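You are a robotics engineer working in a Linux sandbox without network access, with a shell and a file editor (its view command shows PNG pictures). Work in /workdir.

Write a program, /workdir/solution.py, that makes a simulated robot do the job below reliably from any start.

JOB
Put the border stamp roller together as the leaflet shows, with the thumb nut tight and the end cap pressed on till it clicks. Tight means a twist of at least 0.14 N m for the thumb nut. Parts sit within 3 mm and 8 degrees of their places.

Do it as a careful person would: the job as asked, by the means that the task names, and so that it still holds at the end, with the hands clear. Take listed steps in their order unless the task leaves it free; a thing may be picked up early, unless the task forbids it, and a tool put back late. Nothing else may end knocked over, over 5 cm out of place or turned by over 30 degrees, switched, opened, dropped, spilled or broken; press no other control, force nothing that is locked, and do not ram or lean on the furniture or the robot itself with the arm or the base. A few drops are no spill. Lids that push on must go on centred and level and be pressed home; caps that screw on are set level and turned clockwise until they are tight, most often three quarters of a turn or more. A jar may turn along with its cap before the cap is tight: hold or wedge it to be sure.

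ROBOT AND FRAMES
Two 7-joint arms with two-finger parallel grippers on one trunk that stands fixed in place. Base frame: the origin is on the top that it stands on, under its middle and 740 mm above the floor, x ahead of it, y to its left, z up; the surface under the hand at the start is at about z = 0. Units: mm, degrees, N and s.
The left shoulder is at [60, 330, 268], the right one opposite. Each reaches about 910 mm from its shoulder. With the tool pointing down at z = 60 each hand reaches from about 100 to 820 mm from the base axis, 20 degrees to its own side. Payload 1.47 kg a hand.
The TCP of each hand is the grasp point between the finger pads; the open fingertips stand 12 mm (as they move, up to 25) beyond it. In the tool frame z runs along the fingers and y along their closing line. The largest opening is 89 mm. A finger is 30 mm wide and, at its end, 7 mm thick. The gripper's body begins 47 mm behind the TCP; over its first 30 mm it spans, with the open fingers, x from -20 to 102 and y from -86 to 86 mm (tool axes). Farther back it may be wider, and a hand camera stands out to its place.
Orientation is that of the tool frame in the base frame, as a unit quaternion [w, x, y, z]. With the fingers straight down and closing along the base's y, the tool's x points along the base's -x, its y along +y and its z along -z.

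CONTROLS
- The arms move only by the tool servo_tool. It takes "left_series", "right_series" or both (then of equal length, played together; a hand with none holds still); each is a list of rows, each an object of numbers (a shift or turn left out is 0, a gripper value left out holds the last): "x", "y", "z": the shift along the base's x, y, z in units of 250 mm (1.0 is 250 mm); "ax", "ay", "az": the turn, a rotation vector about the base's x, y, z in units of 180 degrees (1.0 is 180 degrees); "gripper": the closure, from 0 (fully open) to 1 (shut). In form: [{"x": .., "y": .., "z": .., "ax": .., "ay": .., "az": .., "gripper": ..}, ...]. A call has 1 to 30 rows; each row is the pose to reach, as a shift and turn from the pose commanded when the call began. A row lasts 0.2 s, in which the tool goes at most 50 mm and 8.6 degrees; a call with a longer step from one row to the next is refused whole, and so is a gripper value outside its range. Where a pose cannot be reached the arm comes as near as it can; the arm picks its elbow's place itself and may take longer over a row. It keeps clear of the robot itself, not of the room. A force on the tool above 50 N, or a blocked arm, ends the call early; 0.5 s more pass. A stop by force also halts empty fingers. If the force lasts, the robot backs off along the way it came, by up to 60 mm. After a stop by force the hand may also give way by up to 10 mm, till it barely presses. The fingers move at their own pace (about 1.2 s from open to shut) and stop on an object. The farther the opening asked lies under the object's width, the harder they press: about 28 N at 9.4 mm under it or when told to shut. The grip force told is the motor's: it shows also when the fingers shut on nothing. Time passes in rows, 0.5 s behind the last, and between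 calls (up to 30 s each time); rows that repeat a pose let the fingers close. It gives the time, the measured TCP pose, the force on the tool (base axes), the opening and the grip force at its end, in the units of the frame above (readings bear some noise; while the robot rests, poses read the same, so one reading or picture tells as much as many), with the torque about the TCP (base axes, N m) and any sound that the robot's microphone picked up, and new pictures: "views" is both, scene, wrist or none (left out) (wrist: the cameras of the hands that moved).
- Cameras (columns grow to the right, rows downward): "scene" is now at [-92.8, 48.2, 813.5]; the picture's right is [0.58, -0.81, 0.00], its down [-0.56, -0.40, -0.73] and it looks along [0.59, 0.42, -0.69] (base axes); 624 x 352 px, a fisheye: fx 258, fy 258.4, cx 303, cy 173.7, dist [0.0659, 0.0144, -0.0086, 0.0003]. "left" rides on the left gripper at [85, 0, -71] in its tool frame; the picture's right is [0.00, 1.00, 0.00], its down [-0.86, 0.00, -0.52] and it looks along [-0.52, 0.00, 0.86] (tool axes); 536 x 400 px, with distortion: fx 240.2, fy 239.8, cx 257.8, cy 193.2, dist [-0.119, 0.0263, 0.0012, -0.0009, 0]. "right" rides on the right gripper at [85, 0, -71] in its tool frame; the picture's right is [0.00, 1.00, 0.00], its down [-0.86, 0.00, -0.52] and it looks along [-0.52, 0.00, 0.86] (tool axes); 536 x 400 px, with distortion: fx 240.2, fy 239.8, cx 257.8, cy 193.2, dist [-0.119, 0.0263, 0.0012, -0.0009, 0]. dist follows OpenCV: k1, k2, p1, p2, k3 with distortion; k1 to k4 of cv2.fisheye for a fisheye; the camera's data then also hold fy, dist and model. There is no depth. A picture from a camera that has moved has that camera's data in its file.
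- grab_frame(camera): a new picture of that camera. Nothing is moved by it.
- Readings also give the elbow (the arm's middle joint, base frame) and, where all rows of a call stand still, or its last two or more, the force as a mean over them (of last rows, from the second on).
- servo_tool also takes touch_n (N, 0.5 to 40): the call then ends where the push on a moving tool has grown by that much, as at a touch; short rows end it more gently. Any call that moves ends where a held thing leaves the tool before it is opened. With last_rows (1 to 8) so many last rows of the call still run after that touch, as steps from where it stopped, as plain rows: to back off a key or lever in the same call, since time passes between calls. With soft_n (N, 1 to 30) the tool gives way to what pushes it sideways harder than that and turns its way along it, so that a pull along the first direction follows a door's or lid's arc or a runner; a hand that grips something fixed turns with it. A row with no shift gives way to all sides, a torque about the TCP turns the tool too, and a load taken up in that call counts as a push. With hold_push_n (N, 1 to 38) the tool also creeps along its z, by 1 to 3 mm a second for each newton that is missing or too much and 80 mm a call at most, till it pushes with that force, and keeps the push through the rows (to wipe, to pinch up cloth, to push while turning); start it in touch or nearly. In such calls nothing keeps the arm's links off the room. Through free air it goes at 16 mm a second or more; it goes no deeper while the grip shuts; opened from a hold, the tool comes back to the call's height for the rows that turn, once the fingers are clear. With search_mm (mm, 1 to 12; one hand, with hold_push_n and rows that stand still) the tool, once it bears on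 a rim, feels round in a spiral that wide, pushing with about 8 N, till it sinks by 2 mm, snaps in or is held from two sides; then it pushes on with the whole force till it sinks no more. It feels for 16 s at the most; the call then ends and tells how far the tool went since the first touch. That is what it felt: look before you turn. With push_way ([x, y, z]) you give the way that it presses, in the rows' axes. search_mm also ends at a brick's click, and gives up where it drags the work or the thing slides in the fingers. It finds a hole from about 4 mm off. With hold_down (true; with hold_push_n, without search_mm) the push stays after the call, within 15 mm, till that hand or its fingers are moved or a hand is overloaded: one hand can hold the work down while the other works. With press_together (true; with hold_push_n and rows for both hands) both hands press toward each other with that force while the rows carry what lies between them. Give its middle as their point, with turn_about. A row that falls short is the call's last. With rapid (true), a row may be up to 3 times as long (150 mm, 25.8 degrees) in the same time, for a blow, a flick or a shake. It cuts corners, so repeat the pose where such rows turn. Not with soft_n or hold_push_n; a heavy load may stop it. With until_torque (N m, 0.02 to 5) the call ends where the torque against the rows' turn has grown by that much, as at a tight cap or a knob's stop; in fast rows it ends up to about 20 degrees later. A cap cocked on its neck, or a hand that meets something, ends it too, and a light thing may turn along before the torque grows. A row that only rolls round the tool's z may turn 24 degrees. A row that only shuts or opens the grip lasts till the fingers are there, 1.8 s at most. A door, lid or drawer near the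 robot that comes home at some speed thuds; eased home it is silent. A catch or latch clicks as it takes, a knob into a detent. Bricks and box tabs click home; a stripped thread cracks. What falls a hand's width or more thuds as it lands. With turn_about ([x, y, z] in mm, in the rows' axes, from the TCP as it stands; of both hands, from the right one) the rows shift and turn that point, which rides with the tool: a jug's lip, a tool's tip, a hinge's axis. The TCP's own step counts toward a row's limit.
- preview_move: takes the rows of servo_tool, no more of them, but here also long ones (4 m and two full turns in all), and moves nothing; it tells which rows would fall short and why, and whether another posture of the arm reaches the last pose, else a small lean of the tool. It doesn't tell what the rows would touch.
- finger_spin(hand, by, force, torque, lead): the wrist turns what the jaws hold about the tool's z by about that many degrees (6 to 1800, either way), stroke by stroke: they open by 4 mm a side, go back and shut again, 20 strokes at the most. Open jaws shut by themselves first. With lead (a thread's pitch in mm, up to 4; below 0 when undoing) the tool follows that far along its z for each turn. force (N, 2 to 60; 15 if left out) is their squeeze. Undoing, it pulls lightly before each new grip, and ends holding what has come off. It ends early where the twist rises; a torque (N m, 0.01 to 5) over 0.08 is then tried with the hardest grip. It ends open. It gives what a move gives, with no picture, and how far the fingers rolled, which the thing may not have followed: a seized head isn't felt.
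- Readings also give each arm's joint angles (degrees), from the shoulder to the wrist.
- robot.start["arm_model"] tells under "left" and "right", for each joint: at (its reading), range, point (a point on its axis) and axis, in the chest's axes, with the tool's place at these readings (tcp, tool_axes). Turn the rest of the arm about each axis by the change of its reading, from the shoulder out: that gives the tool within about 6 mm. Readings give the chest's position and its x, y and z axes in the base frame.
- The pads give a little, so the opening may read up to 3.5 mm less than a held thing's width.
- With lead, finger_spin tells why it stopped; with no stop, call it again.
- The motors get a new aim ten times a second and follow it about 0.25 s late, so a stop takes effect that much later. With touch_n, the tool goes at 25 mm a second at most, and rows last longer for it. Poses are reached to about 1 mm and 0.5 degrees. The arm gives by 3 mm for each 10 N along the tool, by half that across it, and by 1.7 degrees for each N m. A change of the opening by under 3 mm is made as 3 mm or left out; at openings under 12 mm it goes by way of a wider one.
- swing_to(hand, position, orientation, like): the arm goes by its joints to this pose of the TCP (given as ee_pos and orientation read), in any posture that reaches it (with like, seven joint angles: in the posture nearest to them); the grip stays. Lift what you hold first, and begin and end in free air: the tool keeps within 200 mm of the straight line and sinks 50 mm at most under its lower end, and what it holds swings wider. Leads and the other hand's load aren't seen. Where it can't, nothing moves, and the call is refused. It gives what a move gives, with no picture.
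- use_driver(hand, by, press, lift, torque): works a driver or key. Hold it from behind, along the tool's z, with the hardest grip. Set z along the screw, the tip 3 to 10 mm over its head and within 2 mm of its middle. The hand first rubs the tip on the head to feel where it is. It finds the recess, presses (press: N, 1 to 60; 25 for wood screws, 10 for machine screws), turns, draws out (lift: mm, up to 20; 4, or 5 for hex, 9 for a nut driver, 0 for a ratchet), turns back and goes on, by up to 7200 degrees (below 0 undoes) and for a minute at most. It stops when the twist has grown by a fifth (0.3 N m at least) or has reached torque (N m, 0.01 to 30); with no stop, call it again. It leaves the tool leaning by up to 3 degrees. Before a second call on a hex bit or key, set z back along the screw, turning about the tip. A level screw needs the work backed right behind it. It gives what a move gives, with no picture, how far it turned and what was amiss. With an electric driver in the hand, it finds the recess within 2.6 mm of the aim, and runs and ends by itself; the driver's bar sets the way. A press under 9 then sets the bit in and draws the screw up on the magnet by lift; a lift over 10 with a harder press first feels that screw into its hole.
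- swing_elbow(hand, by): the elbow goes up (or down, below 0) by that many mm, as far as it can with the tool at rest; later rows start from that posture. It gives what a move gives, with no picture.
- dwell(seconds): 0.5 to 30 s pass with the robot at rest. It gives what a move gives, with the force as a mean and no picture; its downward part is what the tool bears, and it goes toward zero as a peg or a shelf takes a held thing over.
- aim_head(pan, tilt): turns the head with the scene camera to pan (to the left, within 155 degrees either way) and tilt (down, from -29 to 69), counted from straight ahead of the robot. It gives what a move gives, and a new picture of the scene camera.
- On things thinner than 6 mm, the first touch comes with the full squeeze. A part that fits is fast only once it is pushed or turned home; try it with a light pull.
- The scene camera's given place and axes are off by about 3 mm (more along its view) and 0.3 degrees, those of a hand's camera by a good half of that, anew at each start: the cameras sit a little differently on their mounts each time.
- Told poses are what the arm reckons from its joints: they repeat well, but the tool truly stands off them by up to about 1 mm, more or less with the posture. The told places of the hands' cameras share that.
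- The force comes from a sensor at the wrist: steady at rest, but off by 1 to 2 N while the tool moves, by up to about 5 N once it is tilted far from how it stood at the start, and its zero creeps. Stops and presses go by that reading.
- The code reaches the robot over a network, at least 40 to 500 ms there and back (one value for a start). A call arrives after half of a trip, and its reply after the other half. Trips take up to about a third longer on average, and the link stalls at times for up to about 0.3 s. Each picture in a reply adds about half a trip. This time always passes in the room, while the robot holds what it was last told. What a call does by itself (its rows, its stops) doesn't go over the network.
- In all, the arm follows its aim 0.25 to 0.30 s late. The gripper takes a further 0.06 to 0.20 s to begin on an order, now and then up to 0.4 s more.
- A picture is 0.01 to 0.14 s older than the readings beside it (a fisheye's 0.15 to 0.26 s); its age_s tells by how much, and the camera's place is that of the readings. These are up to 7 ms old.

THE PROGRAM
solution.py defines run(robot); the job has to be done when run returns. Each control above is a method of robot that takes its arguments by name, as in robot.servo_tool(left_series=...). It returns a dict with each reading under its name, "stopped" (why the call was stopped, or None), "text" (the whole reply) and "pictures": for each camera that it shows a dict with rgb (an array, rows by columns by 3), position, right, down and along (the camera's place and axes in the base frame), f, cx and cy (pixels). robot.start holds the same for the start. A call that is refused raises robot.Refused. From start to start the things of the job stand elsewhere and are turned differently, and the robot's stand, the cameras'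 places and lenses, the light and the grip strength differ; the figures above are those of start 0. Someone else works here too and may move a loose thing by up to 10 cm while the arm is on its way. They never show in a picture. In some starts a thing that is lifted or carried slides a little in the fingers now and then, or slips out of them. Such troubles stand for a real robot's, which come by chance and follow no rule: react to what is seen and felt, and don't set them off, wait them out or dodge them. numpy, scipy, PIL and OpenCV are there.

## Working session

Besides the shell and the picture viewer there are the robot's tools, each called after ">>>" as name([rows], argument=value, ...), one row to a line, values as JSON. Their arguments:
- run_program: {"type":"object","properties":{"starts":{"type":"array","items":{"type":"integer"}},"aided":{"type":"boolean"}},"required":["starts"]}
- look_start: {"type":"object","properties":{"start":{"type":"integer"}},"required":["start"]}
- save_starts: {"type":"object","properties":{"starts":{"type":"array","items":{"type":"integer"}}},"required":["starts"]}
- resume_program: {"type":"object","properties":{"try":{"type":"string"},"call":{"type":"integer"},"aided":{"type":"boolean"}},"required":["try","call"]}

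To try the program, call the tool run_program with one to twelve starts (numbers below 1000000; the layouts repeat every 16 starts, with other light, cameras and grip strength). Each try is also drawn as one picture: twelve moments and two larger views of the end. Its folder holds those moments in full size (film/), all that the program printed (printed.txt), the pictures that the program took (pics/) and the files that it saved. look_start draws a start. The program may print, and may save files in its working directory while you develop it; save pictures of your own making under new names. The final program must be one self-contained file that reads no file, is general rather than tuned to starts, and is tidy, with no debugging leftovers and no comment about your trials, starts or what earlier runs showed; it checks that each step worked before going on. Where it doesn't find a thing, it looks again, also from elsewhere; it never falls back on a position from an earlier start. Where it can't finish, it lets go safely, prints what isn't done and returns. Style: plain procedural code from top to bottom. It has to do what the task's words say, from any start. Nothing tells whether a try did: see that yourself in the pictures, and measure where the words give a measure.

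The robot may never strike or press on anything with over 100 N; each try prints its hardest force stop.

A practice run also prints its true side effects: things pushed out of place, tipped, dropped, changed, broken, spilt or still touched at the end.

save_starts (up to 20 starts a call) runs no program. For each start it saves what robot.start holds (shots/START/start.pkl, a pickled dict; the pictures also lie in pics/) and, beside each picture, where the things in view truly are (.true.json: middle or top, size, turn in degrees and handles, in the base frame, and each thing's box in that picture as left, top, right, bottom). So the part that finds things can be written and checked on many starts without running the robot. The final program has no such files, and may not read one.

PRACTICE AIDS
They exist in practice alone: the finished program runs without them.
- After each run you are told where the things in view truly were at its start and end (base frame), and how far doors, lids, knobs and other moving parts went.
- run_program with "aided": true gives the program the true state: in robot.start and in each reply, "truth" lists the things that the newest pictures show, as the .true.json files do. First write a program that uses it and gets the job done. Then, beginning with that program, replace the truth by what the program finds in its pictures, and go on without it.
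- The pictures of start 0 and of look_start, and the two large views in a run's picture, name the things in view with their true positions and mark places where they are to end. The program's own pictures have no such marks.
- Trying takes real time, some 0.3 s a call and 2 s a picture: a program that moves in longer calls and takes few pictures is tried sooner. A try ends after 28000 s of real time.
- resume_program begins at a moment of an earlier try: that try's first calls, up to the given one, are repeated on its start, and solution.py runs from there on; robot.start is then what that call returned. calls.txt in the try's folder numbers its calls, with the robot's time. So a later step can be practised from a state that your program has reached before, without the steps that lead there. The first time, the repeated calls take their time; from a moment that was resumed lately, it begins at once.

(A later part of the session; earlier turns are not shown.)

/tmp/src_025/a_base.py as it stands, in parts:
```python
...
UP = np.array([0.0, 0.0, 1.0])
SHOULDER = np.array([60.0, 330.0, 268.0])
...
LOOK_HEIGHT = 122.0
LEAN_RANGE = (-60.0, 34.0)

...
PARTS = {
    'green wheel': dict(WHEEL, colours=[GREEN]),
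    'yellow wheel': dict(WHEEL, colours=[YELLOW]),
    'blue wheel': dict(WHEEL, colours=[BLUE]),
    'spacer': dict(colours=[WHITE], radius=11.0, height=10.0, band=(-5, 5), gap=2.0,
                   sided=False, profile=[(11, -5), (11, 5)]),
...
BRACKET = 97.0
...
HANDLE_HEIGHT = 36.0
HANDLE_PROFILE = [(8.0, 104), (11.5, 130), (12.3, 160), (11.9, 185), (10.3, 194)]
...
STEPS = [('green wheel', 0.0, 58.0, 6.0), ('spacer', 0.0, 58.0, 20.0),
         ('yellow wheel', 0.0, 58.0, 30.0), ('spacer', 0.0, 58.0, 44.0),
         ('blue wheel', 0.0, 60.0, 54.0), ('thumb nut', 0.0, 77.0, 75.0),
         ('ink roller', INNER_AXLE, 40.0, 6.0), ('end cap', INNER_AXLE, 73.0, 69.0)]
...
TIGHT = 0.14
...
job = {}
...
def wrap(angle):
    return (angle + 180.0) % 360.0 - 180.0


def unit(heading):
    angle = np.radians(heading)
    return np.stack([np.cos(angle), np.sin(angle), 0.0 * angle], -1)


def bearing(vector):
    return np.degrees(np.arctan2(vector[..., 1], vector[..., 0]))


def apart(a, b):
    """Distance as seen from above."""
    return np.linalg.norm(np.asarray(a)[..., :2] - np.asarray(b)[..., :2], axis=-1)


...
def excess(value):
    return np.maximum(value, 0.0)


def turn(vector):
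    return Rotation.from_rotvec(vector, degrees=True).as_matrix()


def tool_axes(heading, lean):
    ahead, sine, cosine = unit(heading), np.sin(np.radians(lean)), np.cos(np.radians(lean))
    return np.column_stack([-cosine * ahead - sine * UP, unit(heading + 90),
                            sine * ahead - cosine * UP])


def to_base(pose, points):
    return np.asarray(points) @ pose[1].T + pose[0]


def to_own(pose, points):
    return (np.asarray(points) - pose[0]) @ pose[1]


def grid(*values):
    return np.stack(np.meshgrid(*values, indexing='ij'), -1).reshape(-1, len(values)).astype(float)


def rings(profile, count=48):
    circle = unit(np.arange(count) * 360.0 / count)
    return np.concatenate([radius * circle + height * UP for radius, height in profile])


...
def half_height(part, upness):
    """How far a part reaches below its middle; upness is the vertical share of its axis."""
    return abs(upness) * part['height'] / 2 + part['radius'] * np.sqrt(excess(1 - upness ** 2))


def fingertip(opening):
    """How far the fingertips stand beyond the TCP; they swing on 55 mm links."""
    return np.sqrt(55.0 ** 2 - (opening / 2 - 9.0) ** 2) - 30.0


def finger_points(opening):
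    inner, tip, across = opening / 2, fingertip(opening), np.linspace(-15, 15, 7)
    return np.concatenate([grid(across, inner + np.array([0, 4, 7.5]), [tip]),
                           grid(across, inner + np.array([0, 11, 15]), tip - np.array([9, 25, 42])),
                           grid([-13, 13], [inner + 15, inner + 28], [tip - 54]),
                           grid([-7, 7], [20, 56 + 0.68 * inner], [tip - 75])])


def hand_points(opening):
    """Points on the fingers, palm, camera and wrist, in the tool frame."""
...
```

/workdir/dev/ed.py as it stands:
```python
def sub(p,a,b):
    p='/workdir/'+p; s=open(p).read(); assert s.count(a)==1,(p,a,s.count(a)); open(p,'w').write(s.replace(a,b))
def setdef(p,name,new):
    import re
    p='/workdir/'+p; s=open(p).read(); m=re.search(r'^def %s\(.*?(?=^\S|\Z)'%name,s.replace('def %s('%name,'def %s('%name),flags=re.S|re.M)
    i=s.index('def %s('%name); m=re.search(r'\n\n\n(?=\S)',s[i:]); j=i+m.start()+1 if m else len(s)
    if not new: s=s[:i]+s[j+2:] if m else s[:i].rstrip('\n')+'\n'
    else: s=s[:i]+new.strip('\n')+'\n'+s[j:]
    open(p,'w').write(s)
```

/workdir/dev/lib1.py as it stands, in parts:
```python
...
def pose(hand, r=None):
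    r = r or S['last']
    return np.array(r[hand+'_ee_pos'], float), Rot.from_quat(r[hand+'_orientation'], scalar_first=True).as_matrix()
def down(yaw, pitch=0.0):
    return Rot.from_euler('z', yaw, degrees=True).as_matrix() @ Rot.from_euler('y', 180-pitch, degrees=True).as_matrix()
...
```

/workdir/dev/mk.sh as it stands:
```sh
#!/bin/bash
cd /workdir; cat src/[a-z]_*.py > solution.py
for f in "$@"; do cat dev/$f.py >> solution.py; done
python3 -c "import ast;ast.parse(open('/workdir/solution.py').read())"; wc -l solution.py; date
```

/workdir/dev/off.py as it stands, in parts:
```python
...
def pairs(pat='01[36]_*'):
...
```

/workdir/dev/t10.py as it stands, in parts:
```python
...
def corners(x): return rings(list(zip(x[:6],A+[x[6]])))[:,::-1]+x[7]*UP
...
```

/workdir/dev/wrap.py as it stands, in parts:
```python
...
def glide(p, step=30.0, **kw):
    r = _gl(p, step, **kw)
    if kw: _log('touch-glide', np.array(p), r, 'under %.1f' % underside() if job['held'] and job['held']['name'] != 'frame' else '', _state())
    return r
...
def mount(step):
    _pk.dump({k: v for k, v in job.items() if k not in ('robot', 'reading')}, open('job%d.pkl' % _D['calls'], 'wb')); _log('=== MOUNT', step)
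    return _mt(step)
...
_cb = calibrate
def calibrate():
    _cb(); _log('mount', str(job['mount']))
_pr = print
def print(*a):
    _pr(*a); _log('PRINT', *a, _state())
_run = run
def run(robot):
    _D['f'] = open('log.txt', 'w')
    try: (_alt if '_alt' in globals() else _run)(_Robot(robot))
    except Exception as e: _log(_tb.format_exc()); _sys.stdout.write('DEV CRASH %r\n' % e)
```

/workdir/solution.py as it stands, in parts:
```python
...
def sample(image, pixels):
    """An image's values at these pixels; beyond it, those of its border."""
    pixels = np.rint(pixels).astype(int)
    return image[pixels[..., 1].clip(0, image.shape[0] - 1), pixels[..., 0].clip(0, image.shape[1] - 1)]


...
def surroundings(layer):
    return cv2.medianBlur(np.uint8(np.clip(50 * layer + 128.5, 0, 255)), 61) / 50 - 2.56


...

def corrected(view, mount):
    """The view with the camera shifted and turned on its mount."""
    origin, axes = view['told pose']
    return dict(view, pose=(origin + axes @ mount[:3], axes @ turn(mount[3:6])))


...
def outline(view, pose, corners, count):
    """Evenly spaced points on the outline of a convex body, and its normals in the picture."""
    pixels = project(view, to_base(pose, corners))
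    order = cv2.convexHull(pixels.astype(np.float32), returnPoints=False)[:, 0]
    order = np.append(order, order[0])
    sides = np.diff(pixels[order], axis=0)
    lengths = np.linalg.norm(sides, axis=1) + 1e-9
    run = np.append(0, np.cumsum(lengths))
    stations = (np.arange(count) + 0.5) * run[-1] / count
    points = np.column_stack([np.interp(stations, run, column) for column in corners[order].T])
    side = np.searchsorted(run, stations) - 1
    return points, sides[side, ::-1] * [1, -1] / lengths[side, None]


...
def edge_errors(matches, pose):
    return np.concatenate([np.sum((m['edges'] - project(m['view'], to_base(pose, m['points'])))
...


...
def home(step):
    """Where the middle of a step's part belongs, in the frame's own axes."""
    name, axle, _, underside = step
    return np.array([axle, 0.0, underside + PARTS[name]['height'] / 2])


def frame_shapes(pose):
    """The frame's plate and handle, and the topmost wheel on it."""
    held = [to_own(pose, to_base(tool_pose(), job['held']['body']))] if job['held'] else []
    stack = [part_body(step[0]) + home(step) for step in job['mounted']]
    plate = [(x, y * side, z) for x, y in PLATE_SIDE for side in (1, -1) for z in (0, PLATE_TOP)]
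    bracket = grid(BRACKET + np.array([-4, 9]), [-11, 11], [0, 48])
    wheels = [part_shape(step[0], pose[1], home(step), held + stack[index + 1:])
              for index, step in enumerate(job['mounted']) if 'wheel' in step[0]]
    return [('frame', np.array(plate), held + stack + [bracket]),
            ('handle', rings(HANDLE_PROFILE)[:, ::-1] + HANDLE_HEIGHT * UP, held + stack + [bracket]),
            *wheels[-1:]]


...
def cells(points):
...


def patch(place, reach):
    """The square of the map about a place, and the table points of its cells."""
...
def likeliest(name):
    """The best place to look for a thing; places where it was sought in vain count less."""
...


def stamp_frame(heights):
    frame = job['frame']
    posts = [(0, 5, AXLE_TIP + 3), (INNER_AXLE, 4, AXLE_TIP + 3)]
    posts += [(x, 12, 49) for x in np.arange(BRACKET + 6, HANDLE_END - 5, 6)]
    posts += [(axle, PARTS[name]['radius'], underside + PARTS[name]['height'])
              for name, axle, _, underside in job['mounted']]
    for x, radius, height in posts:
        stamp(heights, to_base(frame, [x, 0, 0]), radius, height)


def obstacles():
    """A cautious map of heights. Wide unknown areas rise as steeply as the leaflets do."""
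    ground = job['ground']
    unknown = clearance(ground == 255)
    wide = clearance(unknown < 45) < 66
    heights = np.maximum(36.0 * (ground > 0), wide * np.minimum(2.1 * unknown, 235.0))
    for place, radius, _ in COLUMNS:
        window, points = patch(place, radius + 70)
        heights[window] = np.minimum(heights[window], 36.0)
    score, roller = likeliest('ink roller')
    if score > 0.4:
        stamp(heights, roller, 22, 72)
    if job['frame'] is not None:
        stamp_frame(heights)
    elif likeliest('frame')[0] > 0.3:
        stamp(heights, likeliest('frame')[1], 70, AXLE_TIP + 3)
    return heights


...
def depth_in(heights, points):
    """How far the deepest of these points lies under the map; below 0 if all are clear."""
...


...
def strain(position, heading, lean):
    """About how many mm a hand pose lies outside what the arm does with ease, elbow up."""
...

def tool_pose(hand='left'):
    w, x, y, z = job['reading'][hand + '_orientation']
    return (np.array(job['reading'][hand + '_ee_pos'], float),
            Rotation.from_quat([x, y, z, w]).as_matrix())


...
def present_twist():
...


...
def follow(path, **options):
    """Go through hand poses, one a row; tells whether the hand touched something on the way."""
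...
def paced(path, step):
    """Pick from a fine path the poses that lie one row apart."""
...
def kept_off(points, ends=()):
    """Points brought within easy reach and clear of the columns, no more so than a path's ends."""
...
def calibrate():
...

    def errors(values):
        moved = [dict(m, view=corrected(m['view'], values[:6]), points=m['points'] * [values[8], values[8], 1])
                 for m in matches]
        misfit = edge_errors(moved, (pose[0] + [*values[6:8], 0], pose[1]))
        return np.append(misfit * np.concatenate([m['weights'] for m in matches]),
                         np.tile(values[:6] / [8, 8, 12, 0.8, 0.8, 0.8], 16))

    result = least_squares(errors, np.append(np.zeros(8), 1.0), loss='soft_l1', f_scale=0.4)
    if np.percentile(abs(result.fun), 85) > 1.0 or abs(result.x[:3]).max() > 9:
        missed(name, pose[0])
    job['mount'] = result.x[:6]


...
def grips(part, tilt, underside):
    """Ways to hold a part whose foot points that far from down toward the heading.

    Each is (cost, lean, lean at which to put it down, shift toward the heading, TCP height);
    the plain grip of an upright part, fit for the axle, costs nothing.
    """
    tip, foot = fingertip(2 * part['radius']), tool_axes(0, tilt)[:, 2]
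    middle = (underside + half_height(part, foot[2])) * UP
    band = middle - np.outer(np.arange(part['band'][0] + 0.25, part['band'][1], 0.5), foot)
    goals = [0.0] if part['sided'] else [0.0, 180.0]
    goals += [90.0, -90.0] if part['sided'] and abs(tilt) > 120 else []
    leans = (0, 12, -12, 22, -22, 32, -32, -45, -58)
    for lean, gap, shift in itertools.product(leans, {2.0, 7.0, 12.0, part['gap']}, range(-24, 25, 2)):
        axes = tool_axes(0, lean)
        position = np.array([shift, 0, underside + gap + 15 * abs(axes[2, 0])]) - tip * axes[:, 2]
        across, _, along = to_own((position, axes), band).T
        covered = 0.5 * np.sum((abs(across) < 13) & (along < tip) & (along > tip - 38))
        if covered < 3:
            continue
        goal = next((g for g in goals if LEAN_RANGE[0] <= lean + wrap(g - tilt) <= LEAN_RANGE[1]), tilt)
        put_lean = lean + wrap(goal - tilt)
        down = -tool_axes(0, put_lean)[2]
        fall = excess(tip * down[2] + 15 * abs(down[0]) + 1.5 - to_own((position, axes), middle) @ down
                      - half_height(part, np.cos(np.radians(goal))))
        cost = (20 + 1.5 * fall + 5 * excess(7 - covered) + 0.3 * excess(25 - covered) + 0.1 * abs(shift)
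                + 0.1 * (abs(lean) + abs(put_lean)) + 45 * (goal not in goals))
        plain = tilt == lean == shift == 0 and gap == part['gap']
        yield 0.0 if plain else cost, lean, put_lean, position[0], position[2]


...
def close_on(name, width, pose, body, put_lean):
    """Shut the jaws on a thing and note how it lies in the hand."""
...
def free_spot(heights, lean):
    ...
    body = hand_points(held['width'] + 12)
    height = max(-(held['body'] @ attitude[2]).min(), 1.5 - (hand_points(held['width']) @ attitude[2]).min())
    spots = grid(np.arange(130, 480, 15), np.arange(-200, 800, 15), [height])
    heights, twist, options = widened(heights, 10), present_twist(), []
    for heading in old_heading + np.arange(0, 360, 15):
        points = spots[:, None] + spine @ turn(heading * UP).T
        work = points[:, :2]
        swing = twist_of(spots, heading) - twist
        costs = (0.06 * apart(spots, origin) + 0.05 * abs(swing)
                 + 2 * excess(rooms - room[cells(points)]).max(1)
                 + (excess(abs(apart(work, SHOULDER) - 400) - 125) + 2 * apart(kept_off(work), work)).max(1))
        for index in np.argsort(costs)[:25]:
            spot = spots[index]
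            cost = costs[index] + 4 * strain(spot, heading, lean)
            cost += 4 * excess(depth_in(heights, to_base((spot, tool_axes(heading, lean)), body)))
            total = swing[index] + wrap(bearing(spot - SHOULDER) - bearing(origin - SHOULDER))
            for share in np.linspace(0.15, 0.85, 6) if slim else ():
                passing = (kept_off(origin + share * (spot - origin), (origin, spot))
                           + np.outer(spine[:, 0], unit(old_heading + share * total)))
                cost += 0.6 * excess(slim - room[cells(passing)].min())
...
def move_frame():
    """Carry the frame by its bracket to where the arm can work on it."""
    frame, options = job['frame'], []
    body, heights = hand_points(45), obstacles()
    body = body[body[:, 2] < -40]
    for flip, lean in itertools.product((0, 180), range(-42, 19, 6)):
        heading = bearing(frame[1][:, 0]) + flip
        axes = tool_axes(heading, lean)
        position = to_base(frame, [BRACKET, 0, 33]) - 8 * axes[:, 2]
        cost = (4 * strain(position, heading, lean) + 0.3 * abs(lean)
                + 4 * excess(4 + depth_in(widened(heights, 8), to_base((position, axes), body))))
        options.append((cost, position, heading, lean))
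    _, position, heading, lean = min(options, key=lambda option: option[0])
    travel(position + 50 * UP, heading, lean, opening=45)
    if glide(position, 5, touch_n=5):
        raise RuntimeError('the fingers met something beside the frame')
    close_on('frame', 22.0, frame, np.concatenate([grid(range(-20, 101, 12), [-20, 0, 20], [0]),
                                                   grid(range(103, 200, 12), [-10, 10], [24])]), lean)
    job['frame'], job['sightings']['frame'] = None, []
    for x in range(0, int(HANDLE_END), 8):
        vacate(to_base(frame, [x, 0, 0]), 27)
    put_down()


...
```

```bash
cd /workdir && awk 'length>100 {print FILENAME":"FNR":"$0}' src/*.py
```

```text
src/b_see.py:32:    return image[pixels[..., 1].clip(0, image.shape[0] - 1), pixels[..., 0].clip(0, image.shape[1] - 1)]
src/b_see.py:64:    glare = (cv2.blur(1.0 * (colours == BOARD), (61, 61)) > 0.25) & (warmth > 0.35 * surroundings(warmth))
src/b_see.py:296:            ('handle', rings(HANDLE_PROFILE)[:, ::-1] + HANDLE_HEIGHT * UP, held + stack + [bracket]),
src/c_map.py:39:    regions = ndimage.label(ndimage.binary_opening(np.isin(view['colours'], [TABLE, BOARD, SHEET])))[0]
src/c_map.py:140:        cost += excess(radius + 60 - apart([wrist, position - 247 * fingers], place).min()) * (lean != 0)
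src/d_move.py:88:    return follow(paced(np.array([[*origin, heading, lean], [*position, *job['attitude']]]), step), **options)
src/d_move.py:114:    return points - unit(bearing(points - SHOULDER)) * excess(apart(points, SHOULDER) - farthest)[..., None]
src/e_find.py:11:        spots -= unit(bearing(spots - SHOULDER)) * excess(apart(spots, SHOULDER) - 690 + height / 4)[:, None]
src/e_find.py:16:            cost += (3 * strain(spot, heading, 0) + excess(depth_in(heights, to_base(pose, body)) + 8)
src/e_find.py:82:                pairs.append((pair[0][0] + pair[1][0] - mismatch / 20 - apart(middle, place) / 60, middle))
src/e_find.py:99:        return 1e3 if place is None else abs(apart(place, SHOULDER) - 380) + excess(place[0] - 420) - 500 * score
src/e_find.py:118:        moved = [dict(m, view=corrected(m['view'], values[:6]), points=m['points'] * [values[8], values[8], 1])
src/f_grasp.py:17:    for lean, gap, shift in itertools.product(leans, {2.0, 7.0, 12.0, part['gap']}, range(-24, 25, 2)):
src/f_grasp.py:24:        goal = next((g for g in goals if LEAN_RANGE[0] <= lean + wrap(g - tilt) <= LEAN_RANGE[1]), tilt)
src/f_grasp.py:27:        fall = excess(tip * down[2] + 15 * abs(down[0]) + 1.5 - to_own((position, axes), middle) @ down
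src/f_grasp.py:29:        cost = (20 + 1.5 * fall + 5 * excess(7 - covered) + 0.3 * excess(25 - covered) + 0.1 * abs(shift)
src/f_grasp.py:57:            cost += sum(30 for place, tried, its_lean in job['tried grips'] if apart(place, middle) < 8
src/f_grasp.py:88:    lowest = to_base((position, tool_axes(grip['heading'], grip['lean'])), finger_points(width))[:, 2].min()
src/f_grasp.py:124:    height = max(-(held['body'] @ attitude[2]).min(), 1.5 - (hand_points(held['width']) @ attitude[2]).min())
src/f_grasp.py:133:                 + (excess(abs(apart(work, SHOULDER) - 400) - 125) + 2 * apart(kept_off(work), work)).max(1))
src/f_grasp.py:208:                                                   grid(range(103, 200, 12), [-10, 10], [24])]), lean)
src/g_job.py:127:    while min(twists[-2:]) < 1.3 * TIGHT and np.sum(np.array(twists) > 0.07) < 10 and present_twist() > -145:
src/g_job.py:169:        dome = to_base(job['frame'], home(STEPS[-1])) + (PARTS['end cap']['height'] / 2 + fingertip(0)) * UP
```

```bash
cd /workdir && cat > /tmp/e.py <<'E'
exec(open('dev/ed.py').read())
import re
B,C,D,E_,F,G=['src/'+n+'.py' for n in 'b_see c_map d_move e_find f_grasp g_job'.split()]
sub(B,"""    pixels = np.rint(pixels).astype(int)
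    return image[pixels[..., 1].clip(0, image.shape[0] - 1), pixels[..., 0].clip(0, image.shape[1] - 1)]
""","""    columns, rows = np.moveaxis(np.rint(pixels).astype(int), -1, 0)
    return image[rows.clip(0, image.shape[0] - 1), columns.clip(0, image.shape[1] - 1)]
""")
sub(B,"""    glare = (cv2.blur(1.0 * (colours == BOARD), (61, 61)) > 0.25) & (warmth > 0.35 * surroundings(warmth))
""","""    on_board = cv2.blur(1.0 * (colours == BOARD), (61, 61)) > 0.25
    glare = on_board & (warmth > 0.35 * surroundings(warmth))
""")
sub(B,"""def corrected(view, mount):""","""def corrected(view, error):""")
sub(B,"""(origin + axes @ mount[:3], axes @ turn(mount[3:6]))""","""(origin + axes @ error[:3], axes @ turn(error[3:]))""")
sub(B,"""    run = np.append(0, np.cumsum(lengths))
    stations = (np.arange(count) + 0.5) * run[-1] / count
    points = np.column_stack([np.interp(stations, run, column) for column in corners[order].T])
    side = np.searchsorted(run, stations) - 1
""","""    way = np.append(0, np.cumsum(lengths))
    stations = (np.arange(count) + 0.5) * way[-1] / count
    points = np.column_stack([np.interp(stations, way, column) for column in corners[order].T])
    side = np.searchsorted(way, stations) - 1
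""")
sub(B,"""    return [('frame', np.array(plate), held + stack + [bracket]),
            ('handle', rings(HANDLE_PROFILE)[:, ::-1] + HANDLE_HEIGHT * UP, held + stack + [bracket]),
            *wheels[-1:]]
""","""    covers = held + stack + [bracket]
    return [('frame', np.array(plate), covers), ('handle', handle, covers), *wheels[-1:]]
""")
sub(B,"""    bracket = grid(BRACKET""","""    handle = rings(HANDLE_PROFILE)[:, ::-1] + HANDLE_HEIGHT * UP
    bracket = grid(BRACKET""")
sub(C,"""    regions = ndimage.label(ndimage.binary_opening(np.isin(view['colours'], [TABLE, BOARD, SHEET])))[0]
""","""    level = np.isin(view['colours'], [TABLE, BOARD, SHEET])
    regions = ndimage.label(ndimage.binary_opening(level))[0]
""")
sub(C,"""        cost += excess(radius + 60 - apart([wrist, position - 247 * fingers], place).min()) * (lean != 0)
""","""        if lean:
            cost += excess(radius + 60 - apart([wrist, position - 247 * fingers], place).min())
""")
sub(C,"""    posts += [(axle, PARTS[name]['radius'], underside + PARTS[name]['height'])
              for name, axle, _, underside in job['mounted']]
""","""    posts += [(axle, PARTS[name]['radius'], seat + PARTS[name]['height'])
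              for name, axle, _, seat in job['mounted']]
""")
sub(B,"""    name, axle, _, underside = step
    return np.array([axle, 0.0, underside + PARTS""","""    name, axle, _, seat = step
    return np.array([axle, 0.0, seat + PARTS""")
sub(C,"""        window, points = patch(place, radius + 70)
""","""        window = patch(place, radius + 70)[0]
""")
sub(D,"""def tool_pose(hand='left'):
    w, x, y, z = job['reading'][hand + '_orientation']
    return (np.array(job['reading'][hand + '_ee_pos'], float),""","""def tool_pose(side='left'):
    w, x, y, z = job['reading'][side + '_orientation']
    return (np.array(job['reading'][side + '_ee_pos'], float),""")
sub(D,"""    return follow(paced(np.array([[*origin, heading, lean], [*position, *job['attitude']]]), step), **options)
""","""    ends = np.array([[*origin, heading, lean], [*position, *job['attitude']]])
    return follow(paced(ends, step), **options)
""")
sub(D,"""    return points - unit(bearing(points - SHOULDER)) * excess(apart(points, SHOULDER) - farthest)[..., None]
""","""    beyond = excess(apart(points, SHOULDER) - farthest)[..., None]
    return points - beyond * unit(bearing(points - SHOULDER))
""")
sub(E_,"""        spots -= unit(bearing(spots - SHOULDER)) * excess(apart(spots, SHOULDER) - 690 + height / 4)[:, None]
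""","""        beyond = excess(apart(spots, SHOULDER) - 690 + height / 4)[:, None]
        spots -= beyond * unit(bearing(spots - SHOULDER))
""")
sub(E_,"""            cost += (3 * strain(spot, heading, 0) + excess(depth_in(heights, to_base(pose, body)) + 8)
                     + 0.1 * abs(sideways) + excess(forward - max(aheads)) + excess(-25 - forward))
""","""            cost += 0.1 * abs(sideways) + excess(forward - max(aheads)) + excess(-25 - forward)
            cost += excess(depth_in(heights, to_base(pose, body)) + 8)
            cost += 3 * strain(spot, heading, 0)
""")
sub(E_,"""                pairs.append((pair[0][0] + pair[1][0] - mismatch / 20 - apart(middle, place) / 60, middle))
""","""                score = pair[0][0] + pair[1][0] - mismatch / 20 - apart(middle, place) / 60
                pairs.append((score, middle))
""")
sub(E_,'''def calibrate():
    """Find how the camera sits on the hand, from views of one wheel from opposite sides."""
    def awkwardness(wheel):
        score, place = likeliest(wheel)
        return 1e3 if place is None else abs(apart(place, SHOULDER) - 380) + excess(place[0] - 420) - 500 * score

''','''def awkwardness(name):
    """How ill a thing is placed for being looked at from all sides."""
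    score, place = likeliest(name)
    if place is None:
        return np.inf
    return abs(apart(place, SHOULDER) - 380) + excess(place[0] - 420) - 500 * score


def mount_errors(values, matches, pose):
    """The misfit left by these values: the camera's shift and turn, a wheel's shift and size."""
    error, shift, size = values[:6], [*values[6:8], 0], values[8]
    moved = [dict(m, view=corrected(m['view'], error), points=m['points'] * [size, size, 1])
             for m in matches]
    misfit = edge_errors(moved, (pose[0] + shift, pose[1]))
    return np.append(misfit * np.concatenate([m['weights'] for m in matches]),
                     np.tile(error / [8, 8, 12, 0.8, 0.8, 0.8], 16))


def calibrate():
    """Find how the camera sits on the hand, from views of one wheel from opposite sides."""
''')
s=open(E_).read(); i=s.index("\n    def errors(values):"); j=s.index("    if np.percentile(abs(result.fun)")
open(E_,'w').write(s[:i]+"""    result = least_squares(mount_errors, np.append(np.zeros(8), 1.0), args=(matches, pose),
                           loss='soft_l1', f_scale=0.4)
"""+s[j:])
sub(F,"""    leans = (0, 12, -12, 22, -22, 32, -32, -45, -58)
    for lean, gap, shift in itertools.product(leans, {2.0, 7.0, 12.0, part['gap']}, range(-24, 25, 2)):
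""","""    leans, gaps = (0, 12, -12, 22, -22, 32, -32, -45, -58), {2.0, 7.0, 12.0, part['gap']}
    for lean, gap, shift in itertools.product(leans, gaps, range(-24, 25, 2)):
""")
sub(F,"LEAN_RANGE[0] <= lean + wrap(g - tilt) <= LEAN_RANGE[1]","LEAST_LEAN <= lean + wrap(g - tilt) <= MOST_LEAN")
sub('src/a_base.py',"LEAN_RANGE = (-60.0, 34.0)","LEAST_LEAN, MOST_LEAN = -60.0, 34.0")
sub(F,"""        fall = excess(tip * down[2] + 15 * abs(down[0]) + 1.5 - to_own((position, axes), middle) @ down
                      - half_height(part, np.cos(np.radians(goal))))
        cost = (20 + 1.5 * fall + 5 * excess(7 - covered) + 0.3 * excess(25 - covered) + 0.1 * abs(shift)
                + 0.1 * (abs(lean) + abs(put_lean)) + 45 * (goal not in goals))
""","""        hang = to_own((position, axes), middle) @ down + half_height(part, np.cos(np.radians(goal)))
        fall = excess(tip * down[2] + 15 * abs(down[0]) + 1.5 - hang)
        cost = (20 + 1.5 * fall + 5 * excess(7 - covered) + 0.3 * excess(25 - covered)
                + 0.1 * (abs(shift) + abs(lean) + abs(put_lean)) + 45 * (goal not in goals))
""")
sub(F,"""            cost += sum(30 for place, tried, its_lean in job['tried grips'] if apart(place, middle) < 8
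                        and abs(wrap(2 * (tried - heading))) < 50 and abs(its_lean - lean) < 5)
""","""            cost += sum(30 for place, its_heading, its_lean in job['tried grips']
                        if apart(place, middle) < 8 and abs(its_lean - lean) < 5
                        and abs(wrap(2 * (its_heading - heading))) < 50)
""")
sub(F,"""    lowest = to_base((position, tool_axes(grip['heading'], grip['lean'])), finger_points(width))[:, 2].min()
    above = position + (pose[0][2] + reach + 7 - lowest) * UP
""","""    finger = to_base((position, tool_axes(grip['heading'], grip['lean'])), finger_points(width))
    above = position + (pose[0][2] + reach + 7 - finger[:, 2].min()) * UP
""")
sub(F,"""    height = max(-(held['body'] @ attitude[2]).min(), 1.5 - (hand_points(held['width']) @ attitude[2]).min())
""","""    height = max(-(held['body'] @ attitude[2]).min(),
                 1.5 - (hand_points(held['width']) @ attitude[2]).min())
""")
sub(F,"""        costs = (0.06 * apart(spots, origin) + 0.05 * abs(swing)
                 + 2 * excess(rooms - room[cells(points)]).max(1)
                 + (excess(abs(apart(work, SHOULDER) - 400) - 125) + 2 * apart(kept_off(work), work)).max(1))
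""","""        unhandy = excess(abs(apart(work, SHOULDER) - 400) - 125) + 2 * apart(kept_off(work), work)
        costs = (0.06 * apart(spots, origin) + 0.05 * abs(swing) + unhandy.max(1)
                 + 2 * excess(rooms - room[cells(points)]).max(1))
""")
sub(F,"""    close_on('frame', 22.0, frame, np.concatenate([grid(range(-20, 101, 12), [-20, 0, 20], [0]),
                                                   grid(range(103, 200, 12), [-10, 10], [24])]), lean)
""","""    load = [grid(range(-20, 101, 12), [-20, 0, 20], [0]), grid(range(103, 200, 12), [-10, 10], [24])]
    close_on('frame', 22.0, frame, np.concatenate(load), lean)
""".replace("""    load = [grid(range(-20, 101, 12), [-20, 0, 20], [0]), grid(range(103, 200, 12), [-10, 10], [24])]
    close_on('frame', 22.0, frame, np.concatenate(load), lean)
""","""    plate = grid(range(-20, 101, 12), [-20, 0, 20], [0])
    handle = grid(range(103, 200, 12), [-10, 10], [24])
    close_on('frame', 22.0, frame, np.concatenate([plate, handle]), lean)
"""))
sub(G,"""    while min(twists[-2:]) < 1.3 * TIGHT and np.sum(np.array(twists) > 0.07) < 10 and present_twist() > -145:
""","""    while (min(twists[-2:]) < 1.3 * TIGHT and np.sum(np.array(twists) > 0.07) < 10
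           and present_twist() > -145):
""")
sub(G,"""        dome = to_base(job['frame'], home(STEPS[-1])) + (PARTS['end cap']['height'] / 2 + fingertip(0)) * UP
""","""        cap = to_base(job['frame'], home(STEPS[-1]))
        dome = cap + (PARTS['end cap']['height'] / 2 + fingertip(0)) * UP
""")
for p in (G,'dev/wrap.py'):
    s=open(p).read(); open(p,'w').write(s.replace('underside()','held_underside()'))
E
python3 /tmp/e.py && dev/mk.sh && awk 'length>100 {print FILENAME":"FNR":"$0}' src/*.py; python3 - <<'E'
import ast,re,builtins
s=open('/workdir/solution.py').read(); t=ast.parse(s); g={}; exec(s,g)
for f in t.body:
    if isinstance(f,ast.FunctionDef):
        st={x.id for x in ast.walk(f) if isinstance(x,ast.Name) and isinstance(x.ctx,ast.Store)}|{a.arg for a in ast.walk(f) if isinstance(a,ast.arg)}|{h.name for h in ast.walk(f) if isinstance(h,ast.ExceptHandler)}
        ld={x.id for x in ast.walk(f) if isinstance(x,ast.Name) and isinstance(x.ctx,ast.Load)}
        u=ld-st-set(g)-set(dir(builtins))
        if u: print(f.name,'UNDEFINED',u)
        if st&set(g): print(f.name,'shadows',st&set(g))
import numpy as np
print(g['sample'](np.arange(12).reshape(3,4),np.array([1.2,2.1])), g['sample'](np.arange(12).reshape(3,4),np.array([[[1.2,2.1],[9,-3]]])))
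E
```

```text
1514 solution.py
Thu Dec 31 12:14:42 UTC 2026
9 [[9 3]]
```

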